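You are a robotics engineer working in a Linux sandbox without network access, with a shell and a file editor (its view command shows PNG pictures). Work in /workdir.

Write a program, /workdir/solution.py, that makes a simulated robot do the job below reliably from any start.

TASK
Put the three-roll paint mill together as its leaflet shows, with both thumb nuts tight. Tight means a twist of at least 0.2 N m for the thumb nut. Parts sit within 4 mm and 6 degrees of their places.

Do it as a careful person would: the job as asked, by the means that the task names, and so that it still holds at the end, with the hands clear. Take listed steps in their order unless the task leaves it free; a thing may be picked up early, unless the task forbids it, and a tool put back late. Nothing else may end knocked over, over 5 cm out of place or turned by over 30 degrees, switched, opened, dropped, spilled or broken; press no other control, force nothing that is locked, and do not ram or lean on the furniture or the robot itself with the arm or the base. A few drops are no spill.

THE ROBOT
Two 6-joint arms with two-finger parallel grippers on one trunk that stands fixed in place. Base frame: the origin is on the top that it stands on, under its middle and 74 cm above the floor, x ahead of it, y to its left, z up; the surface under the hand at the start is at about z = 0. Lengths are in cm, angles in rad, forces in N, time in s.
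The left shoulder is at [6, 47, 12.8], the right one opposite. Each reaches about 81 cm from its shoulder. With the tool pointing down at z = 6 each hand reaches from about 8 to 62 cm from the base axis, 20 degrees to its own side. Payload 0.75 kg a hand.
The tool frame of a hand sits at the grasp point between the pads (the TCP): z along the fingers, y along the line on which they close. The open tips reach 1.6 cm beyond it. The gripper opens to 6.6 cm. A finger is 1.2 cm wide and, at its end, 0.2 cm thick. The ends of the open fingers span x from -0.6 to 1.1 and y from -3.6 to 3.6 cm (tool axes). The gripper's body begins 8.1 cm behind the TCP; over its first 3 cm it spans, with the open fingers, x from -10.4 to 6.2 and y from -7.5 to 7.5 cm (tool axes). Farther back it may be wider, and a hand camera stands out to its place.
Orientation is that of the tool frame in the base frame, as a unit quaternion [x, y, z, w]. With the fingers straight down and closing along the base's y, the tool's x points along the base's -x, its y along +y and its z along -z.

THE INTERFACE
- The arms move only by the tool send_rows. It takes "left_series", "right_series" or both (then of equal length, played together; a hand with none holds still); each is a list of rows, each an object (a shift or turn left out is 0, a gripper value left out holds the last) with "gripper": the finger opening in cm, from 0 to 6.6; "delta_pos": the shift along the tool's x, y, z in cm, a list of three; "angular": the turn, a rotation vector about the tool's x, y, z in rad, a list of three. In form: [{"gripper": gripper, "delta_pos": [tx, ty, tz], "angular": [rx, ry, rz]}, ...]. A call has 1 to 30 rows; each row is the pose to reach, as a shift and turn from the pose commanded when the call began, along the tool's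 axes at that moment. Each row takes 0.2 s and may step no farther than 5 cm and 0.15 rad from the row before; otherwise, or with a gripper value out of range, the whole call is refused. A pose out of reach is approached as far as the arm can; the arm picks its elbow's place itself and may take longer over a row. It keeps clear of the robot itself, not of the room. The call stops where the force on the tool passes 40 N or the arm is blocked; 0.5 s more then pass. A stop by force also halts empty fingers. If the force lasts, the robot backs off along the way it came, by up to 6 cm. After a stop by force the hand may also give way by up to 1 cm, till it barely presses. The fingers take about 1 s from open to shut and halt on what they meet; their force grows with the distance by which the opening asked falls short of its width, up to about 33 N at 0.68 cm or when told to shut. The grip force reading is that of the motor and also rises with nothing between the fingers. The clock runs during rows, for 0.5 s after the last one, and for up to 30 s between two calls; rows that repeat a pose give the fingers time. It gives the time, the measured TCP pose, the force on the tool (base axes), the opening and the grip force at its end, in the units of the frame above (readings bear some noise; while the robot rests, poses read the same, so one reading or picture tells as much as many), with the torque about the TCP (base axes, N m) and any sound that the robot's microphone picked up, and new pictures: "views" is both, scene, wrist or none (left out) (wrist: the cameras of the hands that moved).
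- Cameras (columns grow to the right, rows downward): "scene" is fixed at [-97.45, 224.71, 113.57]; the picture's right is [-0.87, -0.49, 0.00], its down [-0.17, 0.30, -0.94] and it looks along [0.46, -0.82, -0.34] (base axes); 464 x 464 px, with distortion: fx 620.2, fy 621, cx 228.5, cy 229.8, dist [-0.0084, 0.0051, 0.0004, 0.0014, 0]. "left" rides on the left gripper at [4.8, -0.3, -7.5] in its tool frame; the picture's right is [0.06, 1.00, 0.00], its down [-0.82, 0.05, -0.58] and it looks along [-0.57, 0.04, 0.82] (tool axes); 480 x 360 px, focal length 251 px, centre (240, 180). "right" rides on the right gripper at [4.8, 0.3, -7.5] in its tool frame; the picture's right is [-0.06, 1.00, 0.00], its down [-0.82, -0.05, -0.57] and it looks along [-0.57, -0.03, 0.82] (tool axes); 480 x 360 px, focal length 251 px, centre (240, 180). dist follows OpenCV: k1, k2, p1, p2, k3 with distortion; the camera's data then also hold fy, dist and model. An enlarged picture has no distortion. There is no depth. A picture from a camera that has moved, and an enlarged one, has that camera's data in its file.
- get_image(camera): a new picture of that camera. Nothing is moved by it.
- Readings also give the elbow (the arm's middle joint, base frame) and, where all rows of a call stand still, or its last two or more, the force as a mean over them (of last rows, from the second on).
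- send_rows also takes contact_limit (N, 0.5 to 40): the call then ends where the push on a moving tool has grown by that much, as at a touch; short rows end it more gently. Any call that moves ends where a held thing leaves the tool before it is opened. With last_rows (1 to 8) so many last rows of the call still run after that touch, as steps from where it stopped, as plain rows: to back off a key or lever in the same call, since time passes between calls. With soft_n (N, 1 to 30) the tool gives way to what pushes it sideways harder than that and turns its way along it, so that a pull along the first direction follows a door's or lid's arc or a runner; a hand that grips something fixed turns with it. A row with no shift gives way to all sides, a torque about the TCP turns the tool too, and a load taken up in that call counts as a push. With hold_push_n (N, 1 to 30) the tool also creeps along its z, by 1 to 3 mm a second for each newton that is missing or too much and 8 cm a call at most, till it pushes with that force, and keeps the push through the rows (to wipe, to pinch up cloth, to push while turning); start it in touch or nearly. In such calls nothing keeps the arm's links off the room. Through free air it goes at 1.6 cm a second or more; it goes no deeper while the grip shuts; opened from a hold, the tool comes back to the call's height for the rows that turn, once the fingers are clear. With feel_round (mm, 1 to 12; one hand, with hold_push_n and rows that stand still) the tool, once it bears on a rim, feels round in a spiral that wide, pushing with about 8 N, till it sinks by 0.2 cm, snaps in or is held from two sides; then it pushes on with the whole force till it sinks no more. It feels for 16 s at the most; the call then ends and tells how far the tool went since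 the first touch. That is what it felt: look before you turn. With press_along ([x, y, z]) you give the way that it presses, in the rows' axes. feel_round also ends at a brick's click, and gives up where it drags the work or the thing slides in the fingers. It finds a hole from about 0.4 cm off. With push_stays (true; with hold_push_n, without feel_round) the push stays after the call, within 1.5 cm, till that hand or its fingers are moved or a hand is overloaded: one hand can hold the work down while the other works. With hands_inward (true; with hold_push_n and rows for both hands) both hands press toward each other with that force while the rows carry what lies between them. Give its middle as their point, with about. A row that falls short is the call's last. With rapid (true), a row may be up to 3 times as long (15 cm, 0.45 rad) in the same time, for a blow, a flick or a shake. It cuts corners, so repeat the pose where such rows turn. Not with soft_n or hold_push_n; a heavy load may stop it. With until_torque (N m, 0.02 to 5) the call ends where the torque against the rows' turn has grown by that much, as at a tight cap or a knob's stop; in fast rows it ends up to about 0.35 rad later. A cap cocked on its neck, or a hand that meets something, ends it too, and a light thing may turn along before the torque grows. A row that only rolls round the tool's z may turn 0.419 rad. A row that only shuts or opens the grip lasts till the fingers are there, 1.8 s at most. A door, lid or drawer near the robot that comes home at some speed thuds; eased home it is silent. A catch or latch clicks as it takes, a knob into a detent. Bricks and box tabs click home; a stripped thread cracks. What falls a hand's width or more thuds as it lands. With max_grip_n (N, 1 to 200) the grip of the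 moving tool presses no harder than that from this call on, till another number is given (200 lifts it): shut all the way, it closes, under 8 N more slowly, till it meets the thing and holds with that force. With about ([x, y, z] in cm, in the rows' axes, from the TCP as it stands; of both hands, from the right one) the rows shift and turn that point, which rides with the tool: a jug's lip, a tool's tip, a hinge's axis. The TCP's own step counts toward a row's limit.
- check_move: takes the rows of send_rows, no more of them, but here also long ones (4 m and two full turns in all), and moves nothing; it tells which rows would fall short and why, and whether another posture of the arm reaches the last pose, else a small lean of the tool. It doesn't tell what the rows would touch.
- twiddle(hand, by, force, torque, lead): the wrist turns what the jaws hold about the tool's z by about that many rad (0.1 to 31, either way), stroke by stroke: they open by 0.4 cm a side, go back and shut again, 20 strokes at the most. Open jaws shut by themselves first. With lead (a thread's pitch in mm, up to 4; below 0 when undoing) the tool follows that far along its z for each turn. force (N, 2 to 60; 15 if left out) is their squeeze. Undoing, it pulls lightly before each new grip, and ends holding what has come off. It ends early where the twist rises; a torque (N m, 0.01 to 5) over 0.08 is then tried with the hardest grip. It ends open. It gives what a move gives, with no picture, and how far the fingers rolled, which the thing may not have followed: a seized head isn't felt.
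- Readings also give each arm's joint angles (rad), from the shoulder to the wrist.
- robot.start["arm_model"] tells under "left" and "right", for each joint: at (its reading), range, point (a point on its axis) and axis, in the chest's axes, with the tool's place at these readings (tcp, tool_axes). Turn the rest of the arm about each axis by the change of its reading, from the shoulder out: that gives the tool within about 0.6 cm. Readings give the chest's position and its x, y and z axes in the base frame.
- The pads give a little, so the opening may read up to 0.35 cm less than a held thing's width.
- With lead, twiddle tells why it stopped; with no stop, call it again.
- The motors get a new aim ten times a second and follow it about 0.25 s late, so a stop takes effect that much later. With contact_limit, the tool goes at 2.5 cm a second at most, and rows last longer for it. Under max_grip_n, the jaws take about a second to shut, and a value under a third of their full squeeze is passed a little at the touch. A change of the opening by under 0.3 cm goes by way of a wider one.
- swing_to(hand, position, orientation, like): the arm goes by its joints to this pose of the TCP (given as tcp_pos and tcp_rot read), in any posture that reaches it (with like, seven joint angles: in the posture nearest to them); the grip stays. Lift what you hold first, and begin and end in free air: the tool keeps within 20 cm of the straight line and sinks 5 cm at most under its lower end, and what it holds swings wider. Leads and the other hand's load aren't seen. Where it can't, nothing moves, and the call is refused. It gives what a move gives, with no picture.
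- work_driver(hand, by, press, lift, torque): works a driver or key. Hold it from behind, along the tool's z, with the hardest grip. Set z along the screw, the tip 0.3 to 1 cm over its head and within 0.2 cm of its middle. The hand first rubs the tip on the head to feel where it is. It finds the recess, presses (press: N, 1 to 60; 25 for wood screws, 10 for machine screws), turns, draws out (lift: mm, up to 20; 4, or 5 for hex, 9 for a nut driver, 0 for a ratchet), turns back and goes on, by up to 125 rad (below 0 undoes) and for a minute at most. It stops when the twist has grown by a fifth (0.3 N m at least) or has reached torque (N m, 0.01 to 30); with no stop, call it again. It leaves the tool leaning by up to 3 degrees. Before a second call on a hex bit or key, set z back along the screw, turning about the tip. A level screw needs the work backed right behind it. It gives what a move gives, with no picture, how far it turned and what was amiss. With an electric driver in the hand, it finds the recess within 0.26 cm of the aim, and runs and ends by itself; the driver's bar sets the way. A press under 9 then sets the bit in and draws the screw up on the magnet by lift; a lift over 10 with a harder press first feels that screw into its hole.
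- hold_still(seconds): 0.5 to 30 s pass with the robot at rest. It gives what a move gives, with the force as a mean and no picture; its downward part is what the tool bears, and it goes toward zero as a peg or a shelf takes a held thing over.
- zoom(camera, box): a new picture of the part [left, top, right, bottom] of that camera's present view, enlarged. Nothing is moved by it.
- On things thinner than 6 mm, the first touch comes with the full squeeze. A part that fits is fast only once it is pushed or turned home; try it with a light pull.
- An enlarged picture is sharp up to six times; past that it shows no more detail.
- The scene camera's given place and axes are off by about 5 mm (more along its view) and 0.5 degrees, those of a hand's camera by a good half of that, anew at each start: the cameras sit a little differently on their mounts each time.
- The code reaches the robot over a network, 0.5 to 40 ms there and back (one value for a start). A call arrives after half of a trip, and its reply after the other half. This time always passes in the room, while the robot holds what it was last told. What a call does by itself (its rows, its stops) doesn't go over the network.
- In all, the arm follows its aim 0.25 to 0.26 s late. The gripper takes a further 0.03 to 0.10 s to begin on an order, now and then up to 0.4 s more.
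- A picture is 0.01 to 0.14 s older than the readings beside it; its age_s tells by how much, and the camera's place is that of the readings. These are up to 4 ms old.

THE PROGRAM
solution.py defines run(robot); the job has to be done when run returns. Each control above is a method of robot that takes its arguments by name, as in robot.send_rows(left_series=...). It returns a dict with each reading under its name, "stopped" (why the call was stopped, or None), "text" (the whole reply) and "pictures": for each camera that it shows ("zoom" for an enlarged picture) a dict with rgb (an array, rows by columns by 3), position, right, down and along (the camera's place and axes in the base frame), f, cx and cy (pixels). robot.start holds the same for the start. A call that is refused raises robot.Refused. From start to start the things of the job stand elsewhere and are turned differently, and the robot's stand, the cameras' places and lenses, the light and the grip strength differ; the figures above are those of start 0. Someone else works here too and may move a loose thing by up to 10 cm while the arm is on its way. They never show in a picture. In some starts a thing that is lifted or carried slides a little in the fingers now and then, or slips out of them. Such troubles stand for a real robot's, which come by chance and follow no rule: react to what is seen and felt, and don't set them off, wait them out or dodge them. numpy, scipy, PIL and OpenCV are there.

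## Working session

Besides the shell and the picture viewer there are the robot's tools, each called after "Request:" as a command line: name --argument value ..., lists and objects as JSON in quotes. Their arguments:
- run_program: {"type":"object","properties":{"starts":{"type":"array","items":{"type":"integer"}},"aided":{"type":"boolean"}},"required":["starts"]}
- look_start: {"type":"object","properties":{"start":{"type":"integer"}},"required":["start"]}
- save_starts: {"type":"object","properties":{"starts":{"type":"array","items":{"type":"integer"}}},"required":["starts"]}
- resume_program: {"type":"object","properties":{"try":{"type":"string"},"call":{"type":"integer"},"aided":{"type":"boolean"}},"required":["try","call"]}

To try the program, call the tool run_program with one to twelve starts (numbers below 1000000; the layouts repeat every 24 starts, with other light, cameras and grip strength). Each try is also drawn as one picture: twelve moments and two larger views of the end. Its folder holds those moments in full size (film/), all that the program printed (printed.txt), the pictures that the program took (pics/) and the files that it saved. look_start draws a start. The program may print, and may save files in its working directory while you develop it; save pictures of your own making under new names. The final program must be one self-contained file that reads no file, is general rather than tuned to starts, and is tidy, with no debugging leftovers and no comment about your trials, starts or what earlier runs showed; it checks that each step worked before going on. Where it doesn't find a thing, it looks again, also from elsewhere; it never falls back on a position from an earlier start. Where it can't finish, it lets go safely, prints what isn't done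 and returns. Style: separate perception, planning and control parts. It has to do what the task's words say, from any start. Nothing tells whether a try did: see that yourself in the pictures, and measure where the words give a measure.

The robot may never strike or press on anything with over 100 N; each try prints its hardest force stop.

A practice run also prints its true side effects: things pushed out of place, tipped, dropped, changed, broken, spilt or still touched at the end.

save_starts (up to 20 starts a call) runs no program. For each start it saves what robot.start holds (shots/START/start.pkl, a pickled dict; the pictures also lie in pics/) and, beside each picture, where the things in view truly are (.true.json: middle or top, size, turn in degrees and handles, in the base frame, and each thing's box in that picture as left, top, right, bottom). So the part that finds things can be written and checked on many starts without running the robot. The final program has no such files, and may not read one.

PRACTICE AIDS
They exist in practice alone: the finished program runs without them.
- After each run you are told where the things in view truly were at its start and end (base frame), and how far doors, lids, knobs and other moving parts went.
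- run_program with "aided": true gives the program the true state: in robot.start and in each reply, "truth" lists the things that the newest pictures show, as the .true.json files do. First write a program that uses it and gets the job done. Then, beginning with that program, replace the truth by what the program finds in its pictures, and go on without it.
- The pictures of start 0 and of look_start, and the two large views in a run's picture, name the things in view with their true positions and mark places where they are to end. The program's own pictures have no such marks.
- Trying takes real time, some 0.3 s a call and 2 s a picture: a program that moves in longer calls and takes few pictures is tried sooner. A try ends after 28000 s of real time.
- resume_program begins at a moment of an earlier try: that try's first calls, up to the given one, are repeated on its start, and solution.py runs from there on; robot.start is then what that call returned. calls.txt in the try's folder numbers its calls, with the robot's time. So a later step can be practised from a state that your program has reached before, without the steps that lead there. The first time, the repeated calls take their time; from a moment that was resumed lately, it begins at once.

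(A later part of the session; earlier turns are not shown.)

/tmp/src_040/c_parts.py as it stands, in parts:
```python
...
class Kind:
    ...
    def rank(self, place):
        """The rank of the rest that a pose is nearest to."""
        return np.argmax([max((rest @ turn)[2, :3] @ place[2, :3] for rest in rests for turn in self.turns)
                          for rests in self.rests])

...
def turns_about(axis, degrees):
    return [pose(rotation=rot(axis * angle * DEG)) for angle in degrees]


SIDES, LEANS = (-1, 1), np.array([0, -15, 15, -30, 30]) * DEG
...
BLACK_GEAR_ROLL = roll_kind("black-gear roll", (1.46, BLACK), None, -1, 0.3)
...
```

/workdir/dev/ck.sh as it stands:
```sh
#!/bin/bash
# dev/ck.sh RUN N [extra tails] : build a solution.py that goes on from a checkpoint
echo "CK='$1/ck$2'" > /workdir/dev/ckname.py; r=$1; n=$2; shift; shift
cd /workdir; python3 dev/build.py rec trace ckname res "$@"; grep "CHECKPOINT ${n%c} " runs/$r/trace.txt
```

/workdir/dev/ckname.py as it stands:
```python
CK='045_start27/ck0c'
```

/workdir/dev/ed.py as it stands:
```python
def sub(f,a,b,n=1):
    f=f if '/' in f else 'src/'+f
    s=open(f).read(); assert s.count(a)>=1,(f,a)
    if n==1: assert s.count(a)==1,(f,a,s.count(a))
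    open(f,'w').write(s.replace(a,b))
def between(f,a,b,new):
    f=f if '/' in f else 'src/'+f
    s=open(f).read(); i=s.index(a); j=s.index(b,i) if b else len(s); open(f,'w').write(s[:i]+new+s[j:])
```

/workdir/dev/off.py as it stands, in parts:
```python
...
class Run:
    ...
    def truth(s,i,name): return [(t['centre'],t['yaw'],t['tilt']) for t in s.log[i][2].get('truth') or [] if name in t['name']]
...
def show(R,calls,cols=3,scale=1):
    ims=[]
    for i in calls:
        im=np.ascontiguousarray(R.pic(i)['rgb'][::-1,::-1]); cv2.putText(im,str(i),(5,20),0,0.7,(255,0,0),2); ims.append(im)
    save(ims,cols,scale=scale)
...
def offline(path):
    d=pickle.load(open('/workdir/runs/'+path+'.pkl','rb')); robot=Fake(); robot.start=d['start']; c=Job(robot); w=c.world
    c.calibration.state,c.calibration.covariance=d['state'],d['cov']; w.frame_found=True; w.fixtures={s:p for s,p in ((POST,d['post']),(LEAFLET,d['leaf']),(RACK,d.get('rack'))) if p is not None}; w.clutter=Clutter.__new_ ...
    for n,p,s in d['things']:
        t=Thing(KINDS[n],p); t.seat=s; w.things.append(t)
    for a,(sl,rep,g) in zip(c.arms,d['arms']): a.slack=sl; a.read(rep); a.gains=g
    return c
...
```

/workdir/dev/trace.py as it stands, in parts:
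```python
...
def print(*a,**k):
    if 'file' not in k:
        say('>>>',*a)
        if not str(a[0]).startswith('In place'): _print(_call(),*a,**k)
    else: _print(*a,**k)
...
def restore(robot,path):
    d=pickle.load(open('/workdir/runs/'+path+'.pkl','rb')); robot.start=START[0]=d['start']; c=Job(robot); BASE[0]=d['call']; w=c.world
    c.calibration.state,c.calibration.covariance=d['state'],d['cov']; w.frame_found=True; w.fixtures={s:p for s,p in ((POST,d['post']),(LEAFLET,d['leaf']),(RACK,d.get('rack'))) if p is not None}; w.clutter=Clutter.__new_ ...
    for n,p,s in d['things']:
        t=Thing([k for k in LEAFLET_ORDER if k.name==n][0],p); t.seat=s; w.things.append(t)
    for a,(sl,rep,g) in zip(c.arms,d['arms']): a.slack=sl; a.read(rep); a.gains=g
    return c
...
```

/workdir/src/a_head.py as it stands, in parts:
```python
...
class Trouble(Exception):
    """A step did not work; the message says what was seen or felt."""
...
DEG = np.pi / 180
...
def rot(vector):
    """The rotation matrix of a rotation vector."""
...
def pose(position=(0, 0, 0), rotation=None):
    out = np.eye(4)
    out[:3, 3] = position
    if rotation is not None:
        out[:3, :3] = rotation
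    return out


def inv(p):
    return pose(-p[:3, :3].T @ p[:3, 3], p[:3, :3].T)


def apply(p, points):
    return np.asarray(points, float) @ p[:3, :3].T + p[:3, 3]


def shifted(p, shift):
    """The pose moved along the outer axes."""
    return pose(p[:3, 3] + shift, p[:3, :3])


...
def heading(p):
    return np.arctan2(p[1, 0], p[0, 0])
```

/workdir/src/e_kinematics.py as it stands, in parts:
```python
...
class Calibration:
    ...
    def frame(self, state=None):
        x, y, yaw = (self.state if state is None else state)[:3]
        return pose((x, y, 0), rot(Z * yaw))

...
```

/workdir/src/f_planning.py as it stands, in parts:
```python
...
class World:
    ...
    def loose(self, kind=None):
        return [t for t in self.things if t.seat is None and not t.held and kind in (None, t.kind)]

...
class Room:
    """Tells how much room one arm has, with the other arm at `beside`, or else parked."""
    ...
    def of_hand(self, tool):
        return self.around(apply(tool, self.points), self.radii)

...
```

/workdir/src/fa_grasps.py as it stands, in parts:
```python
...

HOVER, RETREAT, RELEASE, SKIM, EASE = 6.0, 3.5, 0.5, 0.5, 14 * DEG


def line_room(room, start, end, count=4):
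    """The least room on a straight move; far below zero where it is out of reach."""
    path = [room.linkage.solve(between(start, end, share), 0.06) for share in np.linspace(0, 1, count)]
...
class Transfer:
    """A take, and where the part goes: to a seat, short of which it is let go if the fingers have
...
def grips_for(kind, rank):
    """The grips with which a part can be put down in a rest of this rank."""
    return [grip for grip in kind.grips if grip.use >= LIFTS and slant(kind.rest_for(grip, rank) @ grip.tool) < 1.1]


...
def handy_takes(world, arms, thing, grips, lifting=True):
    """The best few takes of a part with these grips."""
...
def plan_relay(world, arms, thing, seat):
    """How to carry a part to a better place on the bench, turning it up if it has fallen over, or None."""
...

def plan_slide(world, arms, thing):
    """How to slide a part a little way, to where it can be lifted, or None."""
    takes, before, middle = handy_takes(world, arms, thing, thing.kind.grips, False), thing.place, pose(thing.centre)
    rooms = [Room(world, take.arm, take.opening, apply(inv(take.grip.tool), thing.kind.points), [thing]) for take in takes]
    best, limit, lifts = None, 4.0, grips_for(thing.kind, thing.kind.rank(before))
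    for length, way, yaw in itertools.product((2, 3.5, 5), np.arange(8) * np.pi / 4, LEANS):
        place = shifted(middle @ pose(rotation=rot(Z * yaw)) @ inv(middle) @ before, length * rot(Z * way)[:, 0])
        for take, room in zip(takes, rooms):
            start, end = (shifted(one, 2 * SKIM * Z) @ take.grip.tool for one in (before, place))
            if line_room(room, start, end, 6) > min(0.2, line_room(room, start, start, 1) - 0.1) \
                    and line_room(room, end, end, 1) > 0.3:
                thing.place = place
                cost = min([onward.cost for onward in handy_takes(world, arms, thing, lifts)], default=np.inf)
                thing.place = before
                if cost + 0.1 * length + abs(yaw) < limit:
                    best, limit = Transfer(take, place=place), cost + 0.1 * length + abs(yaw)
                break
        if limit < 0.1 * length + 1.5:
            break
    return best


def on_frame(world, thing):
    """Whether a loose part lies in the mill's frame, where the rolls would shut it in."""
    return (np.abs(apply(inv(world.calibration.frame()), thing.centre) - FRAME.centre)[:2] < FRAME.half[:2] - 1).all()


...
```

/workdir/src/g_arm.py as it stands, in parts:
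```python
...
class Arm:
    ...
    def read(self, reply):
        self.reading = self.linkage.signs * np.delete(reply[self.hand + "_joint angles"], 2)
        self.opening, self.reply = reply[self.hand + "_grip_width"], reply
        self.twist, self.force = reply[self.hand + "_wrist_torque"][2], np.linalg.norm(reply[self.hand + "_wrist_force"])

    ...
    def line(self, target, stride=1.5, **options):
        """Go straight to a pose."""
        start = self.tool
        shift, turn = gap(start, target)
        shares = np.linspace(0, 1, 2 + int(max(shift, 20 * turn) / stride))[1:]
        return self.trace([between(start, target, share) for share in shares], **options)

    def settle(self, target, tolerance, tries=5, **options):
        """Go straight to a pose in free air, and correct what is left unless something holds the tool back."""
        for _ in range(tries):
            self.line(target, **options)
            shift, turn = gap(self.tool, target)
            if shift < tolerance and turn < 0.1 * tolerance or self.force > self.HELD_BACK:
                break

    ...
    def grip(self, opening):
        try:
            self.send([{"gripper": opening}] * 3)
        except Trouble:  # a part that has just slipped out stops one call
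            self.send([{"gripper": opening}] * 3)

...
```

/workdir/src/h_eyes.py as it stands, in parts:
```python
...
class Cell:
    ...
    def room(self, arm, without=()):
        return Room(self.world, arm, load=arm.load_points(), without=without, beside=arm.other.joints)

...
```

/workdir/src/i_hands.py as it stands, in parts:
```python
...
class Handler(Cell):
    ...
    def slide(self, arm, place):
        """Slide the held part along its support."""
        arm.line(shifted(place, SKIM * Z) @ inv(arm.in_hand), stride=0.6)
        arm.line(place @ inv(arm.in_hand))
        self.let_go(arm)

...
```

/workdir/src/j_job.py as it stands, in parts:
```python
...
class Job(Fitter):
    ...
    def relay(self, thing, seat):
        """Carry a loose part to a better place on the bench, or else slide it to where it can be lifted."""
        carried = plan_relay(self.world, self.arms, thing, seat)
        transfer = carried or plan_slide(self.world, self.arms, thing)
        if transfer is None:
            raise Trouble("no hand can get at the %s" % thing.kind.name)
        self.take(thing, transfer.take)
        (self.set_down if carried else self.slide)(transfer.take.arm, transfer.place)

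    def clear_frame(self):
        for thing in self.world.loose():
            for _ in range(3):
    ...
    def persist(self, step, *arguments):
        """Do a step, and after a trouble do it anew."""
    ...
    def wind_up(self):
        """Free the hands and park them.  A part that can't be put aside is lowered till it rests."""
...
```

```bash
cd /workdir && cp -r src /tmp/src_046 && cat dev/ed.py && cat src/g_arm.py
```

```text
def sub(f,a,b,n=1):
    f=f if '/' in f else 'src/'+f
    s=open(f).read(); assert s.count(a)>=1,(f,a)
    if n==1: assert s.count(a)==1,(f,a,s.count(a))
    open(f,'w').write(s.replace(a,b))
def between(f,a,b,new):
    f=f if '/' in f else 'src/'+f
    s=open(f).read(); i=s.index(a); j=s.index(b,i) if b else len(s); open(f,'w').write(s[:i]+new+s[j:])
# ======================================================================================
# Control: one arm
# ======================================================================================


class Arm:
    """Moves one arm along paths of true joint angles.

    Friction makes each joint trail its command by up to its play, on the side it last moved to;
    that slack is tracked and added to the commands."""

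    ROW_SHIFT, ROW_TURN = 4.5, 0.14
    HELD_BACK = 25.0  # more force than friction explains

    def __init__(self, robot, hand, calibration):
        self.robot, self.hand, self.calibration, self.linkage = robot, hand, calibration, calibration.linkages[hand]
        self.other, self.slack, self.gains = None, np.zeros(6), white_balance([robot.start["pictures"][hand]])
        self.held, self.in_hand, self.width = None, None, 0.0
        self.parking = self.linkage.solve(pose(self.linkage.shoulder + (28, 0, 19), DOWN))
        self.read(robot.start)

    def read(self, reply):
        self.reading = self.linkage.signs * np.delete(reply[self.hand + "_joint angles"], 2)
        self.opening, self.reply = reply[self.hand + "_grip_width"], reply
        self.twist, self.force = reply[self.hand + "_wrist_torque"][2], np.linalg.norm(reply[self.hand + "_wrist_force"])

    @property
    def joints(self):
        return self.reading + self.calibration.offsets(self.hand)

    @property
    def tool(self):
        return self.linkage.tool(self.joints)

    def holds(self, width):
        """Whether the shut fingers read as they do on something this wide."""
        return max(0.1, width - 0.55) < self.opening < width + 0.35

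    def load_points(self):
        return apply(self.in_hand, self.held.kind.points) if self.held else None

    def load_scene(self):
        return [(self.held.kind.shape, self.tool @ self.in_hand)] if self.held else []

    @property
    def play(self):
        """The shoulder's play grows with its load, as the arm reaches out."""
        return np.array([4.5, np.interp(self.joints[1], (-0.3, 0.7), (7.5, 13)), 6, 2.5, 2, 4.5]) * 1e-3

    def send(self, rows, **options):
        """Play some rows.  Returns whether the torque asked for ended them; any other stop is a trouble."""
        self.read(self.robot.send_rows(**{self.hand + "_series": rows}, **options))
        stopped = self.reply["stopped"]
        if stopped:
            self.slack = np.zeros(6)
            if "until_torque" not in options or "torque" not in stopped:
                raise Trouble(stopped.split(";")[0])
        return bool(stopped)

    def follow(self, path, opening=None, pressing=False, **options):
        """Play a path of joint vectors.  Where the tool may press on something, the lag that it
        leaves is kept in mind, so that the next move takes it back."""
        play, last, aims = self.play, self.joints, []
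        slack = self.slack.clip(-play, play)
        for joints in path:
            moving = np.abs(joints - last) > 8e-4
            slack, last = np.where(moving, np.sign(joints - last) * play, slack), np.where(moving, joints, last)
            aims.append(joints - self.calibration.offsets(self.hand) + slack)
        command, steps = self.reading + self.slack, []
        for a, b in itertools.pairwise([command] + aims):
            shift, turn = gap(self.linkage.tool(a), self.linkage.tool(b))
            steps += list(np.linspace(a, b, 2 + int(max(shift / self.ROW_SHIFT, turn / self.ROW_TURN) * 1.05))[1:])
        steps += steps[-1:]
        while steps:
            origin = inv(self.linkage.tool(command))
            rows = [to_step(origin @ self.linkage.tool(joints)) for joints in steps[:20]]
            if self.send([{"delta_pos": row[:3].tolist(), "angular": row[3:].tolist(),
                           **({} if opening is None else {"gripper": opening})} for row in rows], **options):
                return True
            command, steps = steps[:20][-1], steps[20:]
        self.slack = command - self.reading if pressing else slack
        return False

    def trace(self, poses, **options):
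        """Go through some poses, one in each row."""
        path = [self.linkage.solve(tool) for tool in poses]
        if any(joints is None for joints in path):
            raise Trouble("a move leads out of the %s arm's reach" % self.hand)
        return self.follow(path, **options)

    def line(self, target, stride=1.5, **options):
        """Go straight to a pose."""
        start = self.tool
        shift, turn = gap(start, target)
        shares = np.linspace(0, 1, 2 + int(max(shift, 20 * turn) / stride))[1:]
        return self.trace([between(start, target, share) for share in shares], **options)

    def settle(self, target, tolerance, tries=5, **options):
        """Go straight to a pose in free air, and correct what is left unless something holds the tool back."""
        for _ in range(tries):
            self.line(target, **options)
            shift, turn = gap(self.tool, target)
            if shift < tolerance and turn < 0.1 * tolerance or self.force > self.HELD_BACK:
                break

    def travel(self, waypoints, stride):
        path = np.vstack([joint_line(a, b, stride) for a, b in itertools.pairwise([self.joints] + waypoints)])
        eased = [(2 * self.joints + path[0]) / 3] + list(path[:-1])
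        self.follow(eased + [(eased[-1] + 2 * path[-1]) / 3, path[-1]])

    def grip(self, opening):
        try:
            self.send([{"gripper": opening}] * 3)
        except Trouble:  # a part that has just slipped out stops one call
            self.send([{"gripper": opening}] * 3)

    def look(self, points=None, sight=None, masked=True):
        """A picture, and an enlarged one of the part of it where some points should be."""
        fingers = (finger_shape(round(self.opening, 1)), inv(self.calibration.mount(self.hand))) if masked else None
        if sight is None:
            view = View(self.robot.get_image(camera=self.hand)["pictures"][self.hand], self.gains, fingers)
            sight = Sight(self.hand, self.reading, self.calibration, view)
        if points is not None:
            whole = sight.views[0]
            size = np.array(whole.clear.shape[::-1])
            pixels = whole.project(apply(inv(sight.camera()), points)).clip(0, size)
            extent = size * np.clip((np.ptp(pixels, axis=0) + 16) / size, 0.2, 0.6).max()
            corner = ((pixels.min(0) + pixels.max(0) - extent) / 2).clip(0, size - extent).astype(int)
            steps = int(extent[0] / 4) * np.array([4, 3])
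            picture = self.robot.zoom(camera=self.hand, box=[*corner.tolist(), *(corner + steps).tolist()])
            sight.views.append(View(picture["pictures"]["zoom"], self.gains, fingers))
        return sight

    def balance(self, sights):
        """Set the camera's white balance from some sights, and return them with it applied."""
        views = [sight.views[0] for sight in sights]
        if len(views) > 2:
            self.gains = white_balance([view.picture for view in views])
        return [Sight(self.hand, sight.reading, self.calibration, View(view.picture, self.gains, view.fingers))
                for sight, view in zip(sights, views)]
```

```bash
cd /workdir && cat > /tmp/e.py <<'E'
exec(open('dev/ed.py').read())
between('fa_grasps.py','def plan_slide(','def on_frame(','''def longest_slide(room, thing, take, way, yaw):
    """Where a part lies when it is slid one way as far as there is room, 5 cm at most, and turned; or None."""
    middle = pose(thing.centre)
    turned = middle @ pose(rotation=rot(Z * yaw)) @ inv(middle) @ thing.place
    start = shifted(thing.place, 2 * SKIM * Z) @ take.grip.tool
    least = min(0.1, room.of_hand(start) - 0.1)
    for length in np.arange(5, 0.3, -0.15):
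        place = shifted(turned, length * way)
        end = shifted(place, 2 * SKIM * Z) @ take.grip.tool
        if room.of_hand(end) > 0.1 and all(room.of_hand(between(start, end, k / 6)) > least for k in range(1, 6)):
            return place if line_room(room, start, end) > least - 0.1 else None
    return None


def plan_slide(world, arms, thing, limit):
    """How to slide a part a little way, to where it can be lifted at less than this cost, or None."""
    takes, before = handy_takes(world, arms, thing, thing.kind.grips, False), thing.place
    rooms = [Room(world, take.arm, take.opening, apply(inv(take.grip.tool), thing.kind.points), [thing]) for take in takes]
    best, lifts = None, grips_for(thing.kind, thing.kind.rank(before))
    for yaw, way in itertools.product(LEANS, turns_about(Z, range(0, 360, 30))):
        places = ((take, longest_slide(room, thing, take, way[:3, 0], yaw)) for take, room in zip(takes, rooms))
        take, place = next(((take, place) for take, place in places if place is not None), (None, None))
        if take and abs(yaw) + 1.5 < limit:
            thing.place = place
            cost = abs(yaw) + min([onward.cost for onward in handy_takes(world, arms, thing, lifts)], default=np.inf)
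            thing.place = before
            if cost < limit:
                best, limit = Transfer(take, place=place), cost
    return best


''')
sub('j_job.py','''        carried = plan_relay(self.world, self.arms, thing, seat)
        transfer = carried or plan_slide(self.world, self.arms, thing)
        if transfer is None:
            raise Trouble("no hand can get at the %s" % thing.kind.name)
        self.take(thing, transfer.take)
        (self.set_down if carried else self.slide)(transfer.take.arm, transfer.place)
''','''        carried = plan_relay(self.world, self.arms, thing, seat)
        awkward = carried is None or carried.take.cost > AWKWARD
        slid = awkward and plan_slide(self.world, self.arms, thing, AWKWARD if carried else np.inf)
        transfer = slid or carried
        if transfer is None:
            raise Trouble("no hand can get at the %s" % thing.kind.name)
        self.take(thing, transfer.take)
        (self.slide if slid else self.set_down)(transfer.take.arm, transfer.place)
''')
sub('fa_grasps.py','''14 * DEG


def line_room''','''14 * DEG
AWKWARD = 4.0  # the cost of a take that leaves the fingers hardly any room


def line_room''')
sub('i_hands.py','''        arm.line(shifted(place, SKIM * Z) @ inv(arm.in_hand), stride=0.6)
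''','''        arm.settle(shifted(place, SKIM * Z) @ inv(arm.in_hand), 0.15, 3, stride=0.6)
''')
E
python3 /tmp/e.py && cat > /tmp/a2.py <<'E'
exec(open('/workdir/dev/off.py').read())
import multiprocessing as mp
c=offline('045_start27/ck0c'); w=c.world; th=w.loose(BLACK_GEAR_ROLL)[0]; P0=pickle.load(open('/tmp/p27.pkl','rb')); F=c.calibration.frame()
def job(k):
    r=np.random.default_rng(k)
    d=np.r_[r.normal(size=2)*0.12,r.uniform(-0.02,0.2)]*(k>0); y=r.normal()*1.0*DEG*(k>0)
    th.place=shifted(pose(P0[:3,3],rot(Z*y)@P0[:3,:3]),d); t=time.time()
    if k>=6: th.place=F@pose((r.uniform(-3.1,-2.6),r.uniform(-1.2,1),3.05),rot(Z*r.uniform(-100,-85)*DEG))
    L0=inv(F)@th.place
    s=plan_slide(w,c.arms,th,np.inf)
    L=inv(F)@s.place if s else None
    if s: th.place=s.place; T=handy_takes(w,c.arms,th,grips_for(th.kind,0))
    return k,L0[:3,3].round(2),round(heading(L0)/DEG),None if s is None else (L[:3,3].round(2),round(heading(L)/DEG),round(T[0].cost,2),round(s.take.cost,2)),round(time.time()-t)
with mp.Pool(2) as p:
    for r in p.map(job,range(10),1): print(*r)
E
OMP_NUM_THREADS=1 python3 /tmp/a2.py
```

```text
0 [-1.03 -1.09  3.02] -104 (array([-3.54,  0.24,  3.02]), -89, np.float64(2.19), np.float64(0.85)) 23
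1 [-0.98 -0.99  3.03] -106 (array([-3.5 ,  0.34,  3.03]), -91, np.float64(2.2), np.float64(1.34)) 25
2 [-1.   -1.15  3.18] -107 (array([-3.65,  0.26,  3.18]), -92, np.float64(1.86), np.float64(1.19)) 25
3 [-0.78 -1.4   3.18] -105 (array([-5.11,  1.  ,  3.18]), -90, np.float64(1.83), np.float64(0.85)) 26
4 [-1.1  -1.11  3.22] -104 (array([-5.43,  1.29,  3.22]), -89, np.float64(1.83), np.float64(0.85)) 29
5 [-1.12 -1.24  3.11] -104 (array([-3.64,  0.08,  3.11]), -89, np.float64(1.98), np.float64(0.77)) 21
6 [-2.76 -0.47  3.05] -90 (array([-3.56, -0.47,  3.05]), -90, np.float64(1.99), np.float64(0.59)) 26
7 [-2.95  0.72  3.05] -100 (array([-3.51,  1.05,  3.05]), -100, np.float64(2.23), np.float64(1.36)) 29
8 [-2.67 -0.34  3.05] -93 (array([-3.5 ,  1.14,  3.05]), -93, np.float64(2.13), np.float64(0.62)) 26
9 [-2.74  0.81  3.05] -87 (array([-3.57,  0.35,  3.05]), -87, np.float64(2.23), np.float64(0.62)) 27
```

```bash
cd /workdir && sed -i 's/2 \* SKIM \* Z/SKIM * Z/' src/fa_grasps.py && OMP_NUM_THREADS=1 python3 /tmp/a2.py && sh dev/ck.sh 045_start27 0c && cat > dev/x_clear.py <<'E'
@recorded
def run(robot):
    c=restore(robot,CK); c.persist(c.clear_frame); c.wind_up()
E
sh dev/ck.sh 045_start27 0c x_clear
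```

```text
0 [-1.03 -1.09  3.02] -104 (array([-3.49, -1.21,  3.02]), -89, np.float64(2.24), np.float64(0.85)) 27
1 [-0.98 -0.99  3.03] -106 (array([-3.53, -2.56,  3.03]), -91, np.float64(2.46), np.float64(1.35)) 30
2 [-1.   -1.15  3.18] -107 (array([-3.14, -0.05,  3.18]), -92, np.float64(2.81), np.float64(1.19)) 29
3 [-0.78 -1.4   3.18] -105 (array([-3.43,  0.01,  3.18]), -90, np.float64(2.22), np.float64(0.85)) 26
4 [-1.1  -1.11  3.22] -104 (array([-3.49,  0.15,  3.22]), -89, np.float64(2.2), np.float64(0.85)) 30
5 [-1.12 -1.24  3.11] -104 (array([-3.51,  0.01,  3.11]), -89, np.float64(2.22), np.float64(0.77)) 20
6 [-2.76 -0.47  3.05] -90 (array([-3.46, -0.87,  3.05]), -90, np.float64(2.18), np.float64(0.59)) 23
7 [-2.95  0.72  3.05] -100 (array([-3.39,  0.48,  3.05]), -100, np.float64(2.46), np.float64(1.36)) 27
8 [-2.67 -0.34  3.05] -93 (array([-3.35,  0.88,  3.05]), -93, np.float64(2.41), np.float64(0.62)) 24
9 [-2.74  0.81  3.05] -87 (array([-3.43,  1.22,  3.05]), -87, np.float64(2.55), np.float64(0.62)) 24
67 CHECKPOINT 0 call 67
67 CHECKPOINT 0 call 67
```

Request:
resume_program --try "045_start27" --call 67 --aided true

```text
start 27: the program ran to its end; ended at 314 s after 97 calls; force stops 0; side effects: none; picture: runs/047_start27/film.png
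truly, at the start (base frame, cm): two-gear roll middle [34.9, 17.5, 3.4], turned -90.0 degrees; brass-gear roll middle [19.6, 8.4, 2.3], turned 63.0 degrees; black-gear roll middle [32.9, -5.2, 3.2], turned 166.0 degrees; bearing comb middle [35.6, -20.7, 1.9], turned 9.0 degrees; bearing comb middle [15.9, -27.7, 1.9], turned 70.0 degrees; steel hopper middle [49.0, -26.3, 2.0], turned 120.0 degrees; steel apron chute middle [48.2, -45.5, 0.9], turned -119.0 degrees; roll mill crank middle [33.4, -34.0, 5.1], turned 90.0 degrees; thumb nut middle [17.6, -7.4, 0.8], turned 0.0 degrees; steel barrel middle [33.4, 40.5, 3.1], turned -90.0 degrees; leaflet middle [59.7, 53.0, 13.3], turned -90.0 degrees; piston middle [32.4, 32.5, 4.1], turned -90.0 degrees; brass screw cap middle [24.4, 41.0, 0.8], turned 90.0 degrees; tube socket middle [40.9, 72.0, 2.1], turned -90.0 degrees; brass nozzle middle [23.9, 69.2, 2.9], turned -90.0 degrees; yoke middle [33.4, 72.8, 1.6], turned -90.0 degrees
truly, at the end (base frame, cm): two-gear roll middle [34.9, 17.5, 3.4], turned -90.0 degrees; brass-gear roll middle [19.6, 8.4, 2.3], turned 63.0 degrees; black-gear roll middle [11.6, -14.0, 2.0], turned -62.0 degrees; bearing comb middle [35.6, -20.7, 1.9], turned 9.0 degrees; bearing comb middle [15.9, -27.7, 1.9], turned 70.0 degrees; steel hopper middle [49.0, -26.3, 2.0], turned 120.0 degrees; steel apron chute middle [48.2, -45.5, 0.9], turned -119.0 degrees; roll mill crank middle [33.4, -34.0, 5.1], turned 90.0 degrees; thumb nut middle [17.6, -7.4, 0.8], turned 0.0 degrees; steel barrel middle [33.4, 40.5, 3.1], turned -90.0 degrees; brass screw cap middle [24.4, 41.0, 0.8], turned 90.0 degrees; piston middle [32.4, 32.5, 4.1], turned -90.0 degrees; leaflet middle [59.7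, 53.0, 13.3], turned -90.0 degrees; brass nozzle middle [23.9, 69.2, 2.9], turned -90.0 degrees; tube socket middle [40.9, 72.0, 2.1], turned -90.0 degrees; yoke middle [33.4, 72.8, 1.6], turned -90.0 degrees
81 Trouble: the black-gear roll does not show where it was
164 cpu 54
```

```bash
cd /workdir && cut -c1-200 runs/047_start27/trace.txt | grep -v neighbour | head -40
```

```text
67 CHECKPOINT 0 call 67
73   refind black-gear roll True [0.17] [32.75 -4.91  3.05] y166 up [-0. -0.  1.] moved 0.1 true [32.9, -5.2, 3.2] y166 t0
73 TAKE black-gear roll left slant 14 at [ 0.   -5.82 -0.48] open 2.1 cost 0.8 out [[0.0, 0.0, 0.5]]
81    measure s0.28 n302 d[-0.17  0.24  0.04] [ 1.3  0.  -0.2] a0.25 NONE true [32.9, -5.2, 3.2] y166 t0
81 >>> Trouble: the black-gear roll does not show where it was
95   refind black-gear roll True [0.18] [32.78 -4.89  3.02] y166 up [-0.  0.  1.] moved 0.1 true [32.9, -5.2, 3.2] y166 t0
95 TAKE black-gear roll right slant 15 at [ 0.   -5.82 -0.48] open 2.1 cost 1.0 out [[0.0, 0.0, 0.5]]
99    measure s0.35 n260 d[0.22 0.23 0.1 ] [ 2.6 -0.  -0.3] a0.26 [32.95 -5.16  3.12] y165 true [32.9, -5.2, 3.2] y166 t0
102    measure s0.41 n273 d[-0.03  0.02 -0.05] [-0.5 -0.   0.1] a0.25 [32.98 -5.13  3.07] y165 true [32.9, -5.2, 3.2] y166 t0
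110    held s0.50 n124 d[-0.01  0.07 -0.02] [-2.7 -0.   0. ] w 1.15 [32.93 -5.22  3.11] y166 true [32.9, -5.3, 3.2] y166 t1
113     unsettled 0.15 [ 0.39 -0.06  0.27] [ 1.32  0.44  1.63 -0.36  1.02 -1.66]
125   refind black-gear roll True [0.27] [30.38 -3.55  3.05] y-178 up [-0. -0.  1.] moved 0.9 true [30.6, -3.8, 3.2] y-180 t6
125 TAKE black-gear roll right slant 0 at [ 1.2   7.13 -0.4 ] open 1.69 cost 2.6 out [[0.0, 0.0, 14.0]]
129    measure s0.44 n447 d[0.02 0.08 0.16] [-0.5  0.1  0.1] a0.47 [30.46 -3.58  3.21] y-178 true [30.6, -3.8, 3.2] y-180 t6
136    measure s0.33 n288 d[-0.14  0.09  0.02] [ 1.2  0.1 -1.9] a0.30 [30.54 -3.44  3.23] y179 true [30.6, -3.8, 3.2] y-180 t6
144    held s0.73 n62 d[ 0.18 -0.06 -0.15] [ 1.1 -0.1  1.8] w 0.8 [30.34 -3.65 16.78] y-178 true [30.4, -3.8, 16.5] y-178 t7
144  SET DOWN [ 12.28 -14.48   2.  ] up [0. 0. 1.] slant 1
147    held s0.84 n64 d[0.04 0.   0.12] [0.1 0.7 0.1] w 0.8 [ 12.27 -13.72   7.2 ] y-60 true [12.1, -13.8, 7.0] y-61 t6
149     push [0.   0.   1.54] -> [0.01 0.05 1.51] [-1.0, 1.0, -1.4]
150     push [-0.01 -0.03  0.96] -> [-0.02 -0.1   0.91] [-0.7, 1.0, -0.6]
151     push [0.01 0.03 0.36] -> [-0.    0.13  0.44] [-0.5, -2.0, -1.6]
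152     push [ 0.01 -0.05 -0.11] -> [ 0.01 -0.01  0.06] [-0.8, -0.4, 2.3]
153     push [ 0.   -0.04 -0.49] -> [ 0.08  0.04 -0.01] [-0.5, -3.2, 8.4]
164 >>> cpu 54
```

```bash
cd /workdir && for x in "045_start18 701" "044_start12 699" "044_start14 219" "044_start13 150"; do set -- $x; echo "== $1"; awk -v c=$2 '$1>=c-22 && $1<=c+14' runs/$1/trace.txt | grep -v -E "neighbour|frame|misfit" | cut -c1-190; done
```

```text
== 045_start18
680   tightness 0.34 [(0.41, 2.26), (0.55, 2.3)]
688    measure s0.65 n132 d[ 0.02 -0.01  0.14] [ 0.1 -0.  -0. ] a0.98 [30.63 -9.33 11.27] y90 true [31.3, -9.6, 11.3] y-81 t0
688 >>> In place: thumb nut
688 CHECKPOINT 7 call 688
694   refind hopper True [0.62] [ 41.6  -22.11   2.02] y25 up [ 0. -0.  1.] moved 0.1 true [42.2, -22.5, 2.0] y-155 t0
694 TAKE hopper right slant 0 at [0.  1.5 3.1] open 6.6 cost 0.0 out [[0.0, 0.0, 5.0]]
698    measure s0.71 n1056 d[-0.09 -0.05 -0.05] [ 0.1  0.1 -0.2] a0.91 [ 41.69 -22.17   1.97] y25 true [42.2, -22.5, 2.0] y-155 t0
701    measure s0.02 n1098 d[-0.05  0.05 -0.02] [ 0.  -0.  -1.2] a-1.00 NONE true [43.8, -28.7, 2.0] y-157 t0
701 >>> Trouble: the hopper does not show where it was
709   refind hopper True [0.45, 0] [ 43.93 -30.92   2.08] y-158 up [ 0. -0.  1.] moved 9.1 true [44.6, -31.4, 2.0] y-157 t0
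709 TAKE hopper right slant 1 at [ 0.  -1.5  3.1] open 6.6 cost 0.0 out [[0.0, 0.0, 5.0]]
713    measure s0.70 n1029 d[ 0.17  0.16 -0.09] [1.1 0.9 0.9] a0.77 [ 44.14 -31.02   2.  ] y-157 true [44.6, -31.4, 2.0] y-157 t0
== 044_start12
677     push [ 0.05 -0.06  0.35] -> [0.02 0.01 0.35] [-0.5, -0.1, 2.1]
678     push [ 0.04 -0.07 -0.2 ] -> [0.03 0.02 0.2 ] [3.0, 4.6, 11.1]
679     push [ 0.02 -0.08 -0.35] -> [0.03 0.02 0.15] [2.2, 4.2, 11.8]
680    held s0.84 n420 d[0.01 0.02 0.01] [ 0.5 -0.2  0. ] w 4.46 [35.36 -3.58 11.4 ] y90 true [35.6, -4.0, 11.5] y-90 t0
688    measure s0.84 n930 d[ 0.01 -0.02  0.16] [-0.2  0.   0.3] a0.01 [35.35 -3.54 11.4 ] y90 true [35.6, -4.0, 11.5] y-90 t0
688 >>> In place: hopper
688 CHECKPOINT 8 call 688
694   refind apron chute True [0.71] [ 55.34 -32.82   1.1 ] y15 up [0. 0. 1.] moved 0.2 true [55.1, -33.5, 0.9] y15 t0
694 TAKE apron chute right slant 1 at [-3.8  -4.36  0.2 ] open 2.2800000000000002 cost 0.0 out [[0.0, 0.0, 5.0]]
699    measure s0.01 n849 d[ 0.15 -0.04  0.03] [-0.   0.  -1.7] a-0.80 NONE true [60.2, -35.4, 0.9] y15 t0
699 >>> Trouble: the apron chute does not show where it was
707   refind apron chute True [0.62] [ 60.38 -34.59   1.17] y15 up [0. 0. 1.] moved 5.3 true [60.2, -35.4, 0.9] y15 t0
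707 TAKE apron chute right slant 1 at [-3.8   4.36  0.2 ] open 2.2800000000000002 cost 0.0 out [[0.0, 0.0, 5.0]]
712    measure s0.65 n833 d[-0.08 -0.06 -0.13] [-0.9  1.3 -0.3] a0.95 [ 60.46 -34.65   1.04] y14 true [60.2, -35.4, 0.9] y15 t0
== 044_start14
197    measure s0.45 n410 d[ 0.03 -0.08  0.07] [-1.3 -0.  -0.8] a0.53 [37.29 -4.34  7.22] y-90 true [37.5, -4.6, 7.3] y-90 t11
197 >>> In place: brass-gear roll
197 CHECKPOINT 2 call 197
205   refind black-gear roll True [0.65] [32.8  28.79  2.05] y0 up [-0.  0.  1.] moved 0.6 true [33.4, 28.5, 2.0] y-1 t154
205 TAKE black-gear roll left slant 15 at [-0.18  0.3  -0.68] open 6.0 cost 0.8 out [[-1.1, -1.0, 0.3], [-1.1, -1.0, 13.0]]
210    measure s0.54 n410 d[-0.19  0.12 -0.49] [-0.1 -0.   0. ] a0.73 [32.67 28.6   1.56] y0 true [33.4, 28.5, 2.0] y-1 t154
214    measure s0.63 n355 d[-0.24 -0.25  0.15] [-0.2  0.2  0. ] a0.41 [32.91 28.36  1.71] y0 true [33.4, 28.2, 2.0] y-1 t148
219 >>> Trouble: the fingers met something on their way to the black-gear roll
232   refind black-gear roll True [0.62] [32.8  28.09  2.08] y0 up [-0.  0.  1.] moved 0.5 true [33.4, 27.8, 2.0] y-1 t135
232 TAKE black-gear roll left slant 21 at [ 0.17  0.48 -0.65] open 5.4 cost 0.2 out [[0.0, 0.0, 5.0]]
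== 044_start13
131   refind brass-gear roll True [0.59] [21.57  8.24  2.36] y-3 up [ 0.  -0.1  1. ] moved 0.1 true [21.5, 8.2, 2.3] y-3 t3
131 TAKE brass-gear roll right slant 3 at [ 0.  -0.7 -0.7] open 6.0 cost 0.0 out [[0.0, 0.0, 5.0]]
137    measure s0.59 n423 d[-0.04 -0.33 -0.48] [ 1.3  0.  -0.3] a-0.00 [21.93  8.18  1.9 ] y-3 true [21.5, 8.2, 2.3] y-3 t3
142     unsettled 0.20 [-0.1  -0.14 -0.29] [ 1.31  0.89  0.71 -0.03  1.53 -1.77]
144    measure s0.59 n507 d[ 0.03 -0.12  0.14] [-0.9 -0.   0.1] a-0.23 [22.05  8.2   2.05] y-3 true [21.5, 8.2, 2.3] y-3 t3
150     unsettled 0.15 [0.02 0.14 0.5 ] [ 1.31  0.9   0.72 -0.05  1.5  -1.76]
150 >>> Trouble: the fingers met something on their way to the brass-gear roll
161   refind brass-gear roll True [0.6] [21.63  8.27  2.38] y-3 up [ 0.  -0.1  1. ] moved 0.5 true [21.5, 8.2, 2.3] y-3 t3
161 TAKE brass-gear roll right slant 3 at [ 0.  -0.7 -0.7] open 6.0 cost 0.0 out [[0.0, 0.0, 5.0]]
```

```bash
cd /workdir && cat dev/d.py; python3 dev/d.py 044_start13 144 151 | cut -c1-200; cat > /tmp/a7.py <<'E'
exec(open('/workdir/dev/off.py').read())
R=Run('044_start14'); last={}
for i in range(0,270):
    for n in ('piston','black-gear'):
        t=R.truth(i,n)
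        if t and last.get(n)!=t: print(i,R.log[i][0],R.log[i][2].get('time'),n,t); last[n]=t
show(R,[i for i in range(205,233) if R.log[i][0]=='get_image'][:4],cols=2)
E
python3 /tmp/a7.py
```

```text
exec(open('/workdir/dev/off.py').read())
def dump(run,calls):
    R=Run(run)
    for i in calls:
        n,kw,r=R.log[i]
        h=[h for h in('left','right') if h+'_series' in kw]
        if not h: print(i,n); continue
        h=h[0]; print(i,h,len(kw[h+'_series']),'last',np.round(kw[h+'_series'][-1].get('delta_pos',[0]),2),np.round(kw[h+'_series'][-1].get('angular',[0]),2),'pos',r[h+'_tcp_pos'],'q',r[h+'_joint angles'],'elb',r[h+'_elbow'],'F',r[h+'_wrist_force'],'T',r[h+'_wrist_torque'],(r['stopped'] or '')[:150])
dump(sys.argv[1],range(int(sys.argv[2]),int(sys.argv[3])+1))
144 zoom
145 right 2 last [ 0.17 -0.15  0.68] [-0.01  0.02  0.01] pos [21.1, 8.58, 6.26] q [1.349, 0.915, 0.0, 0.668, -0.127, 1.553, -1.794] elb [11.99, -20.3, 26.39] F [-2.8, -13.2, -1.6] T [0.12, 0.04, 0.07]
146 right 5 last [0.47 0.14 0.77] [ 0.02 -0.   -0.  ] pos [21.23, 8.53, 4.65] q [1.344, 0.904, 0.0, 0.74, -0.12, 1.48, -1.796] elb [12.1, -20.4, 26.7] F [2.2, 12.2, -0.5] T [-0.1, -0.02, -0.08] 
147 right 2 last [-0.54 -0.1   1.06] [-0.02  0.   -0.01] pos [21.33, 8.65, 4.57] q [1.344, 0.904, 0.0, 0.742, -0.122, 1.471, -1.801] elb [12.1, -20.4, 26.7] F [0.1, 2.5, 1.4] T [-0.07, 0.05, -0.02] 
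148 right 2 last [-0.08  0.17  0.22] [-0.02 -0.    0.01] pos [21.27, 8.34, 4.13] q [1.344, 0.92, 0.0, 0.728, -0.124, 1.496, -1.796] elb [12.21, -20.2, 26.29] F [0.0, -2.6, 0.7] T [-0.09, 0.01, 0.04] 
149 right 2 last [ 0.16 -0.14 -1.4 ] [0.03 0.01 0.  ] pos [21.28, 8.49, 4.17] q [1.346, 0.916, 0.0, 0.735, -0.127, 1.484, -1.791] elb [12.09, -20.31, 26.42] F [2.9, 13.7, -0.7] T [0.0, 0.06, 0.04] 
150 right 2 last [ 0.53 -0.07 -0.53] [ 0.01 -0.01 -0.  ] pos [21.25, 8.59, 4.84] q [1.346, 0.916, 0.0, 0.71, -0.126, 1.503, -1.794] elb [12.1, -20.29, 26.31] F [0.5, -0.7, -3.2] T [0.04, -0.09, 0.01] 
151 left 3 last [0] [0] pos [33.64, 47.69, 31.61] q [-0.028, -0.218, 0.0, 1.513, 0.005, 1.873, 0.016] elb [5.31, 47.0, 43.4] F [1.3, -0.8, -0.6] T [0.0, -0.01, 0.08] 
0 start 0.0 piston [([32.4, 32.5, 4.1], -90.0, 0)]
0 start 0.0 black-gear [([33.4, 28.5, 2.0], -1.0, 154)]
211 send_rows 340.2 piston [([32.3, 32.4, 4.1], -90.0, 0)]
212 send_rows 341.1 piston [([32.1, 32.3, 4.1], -89.0, 0)]
212 send_rows 341.1 black-gear [([33.4, 28.2, 2.0], -1.0, 148)]
215 send_rows 342.2 piston [([32.0, 32.1, 4.1], -90.0, 0)]
217 send_rows 344.4 black-gear [([33.4, 28.2, 2.0], -1.0, 147)]
218 send_rows 345.3 piston [([31.8, 32.0, 4.1], -89.0, 1)]
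218 send_rows 345.3 black-gear [([33.4, 28.2, 2.0], -1.0, 146)]
219 send_rows 346.6 piston [([32.0, 31.7, 4.1], -86.0, 1)]
219 send_rows 346.6 black-gear [([33.4, 27.8, 2.0], -1.0, 135)]
220 send_rows 347.8 piston [([31.8, 31.8, 4.1], -85.0, 0)]
247 send_rows 379.3 black-gear [([33.4, 27.9, 2.0], -1.0, 137)]
248 send_rows 381.5 black-gear [([33.3, 27.9, 6.6], -1.0, 137)]
250 send_rows 386.6 black-gear [([34.9, 4.1, 15.3], -71.0, 116)]
251 send_rows 389.3 black-gear [([28.9, -3.5, 17.0], -91.0, 106)]
253 send_rows 390.8 black-gear [([29.2, -3.5, 12.7], -90.0, 106)]
254 send_rows 391.7 black-gear [([29.2, -3.5, 13.5], -90.0, 106)]
257 send_rows 393.9 black-gear [([29.2, -3.6, 13.1], -91.0, 107)]
258 send_rows 395.0 black-gear [([29.2, -3.6, 12.5], -90.0, 106)]
259 send_rows 396.1 black-gear [([29.4, -3.5, 11.9], -90.0, 106)]
260 send_rows 397.3 black-gear [([29.4, -3.4, 11.3], -90.0, 106)]
261 send_rows 398.4 black-gear [([29.2, -3.6, 11.0], -90.0, 106)]
262 send_rows 399.5 black-gear [([29.3, -3.5, 10.7], -90.0, 106)]
264 send_rows 405.1 black-gear [([29.1, -3.4, 10.4], -90.0, 107)]
265 send_rows 409.5 black-gear [([29.4, -3.4, 9.9], -90.0, 106)]
267 send_rows 410.7 black-gear [([29.3, -3.5, 9.4], -90.0, 106)]
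268 send_rows 411.9 black-gear [([29.3, -3.3, 9.1], -90.0, 106)]
269 send_rows 413.0 black-gear [([29.3, -3.4, 8.9], -90.0, 106)]
```

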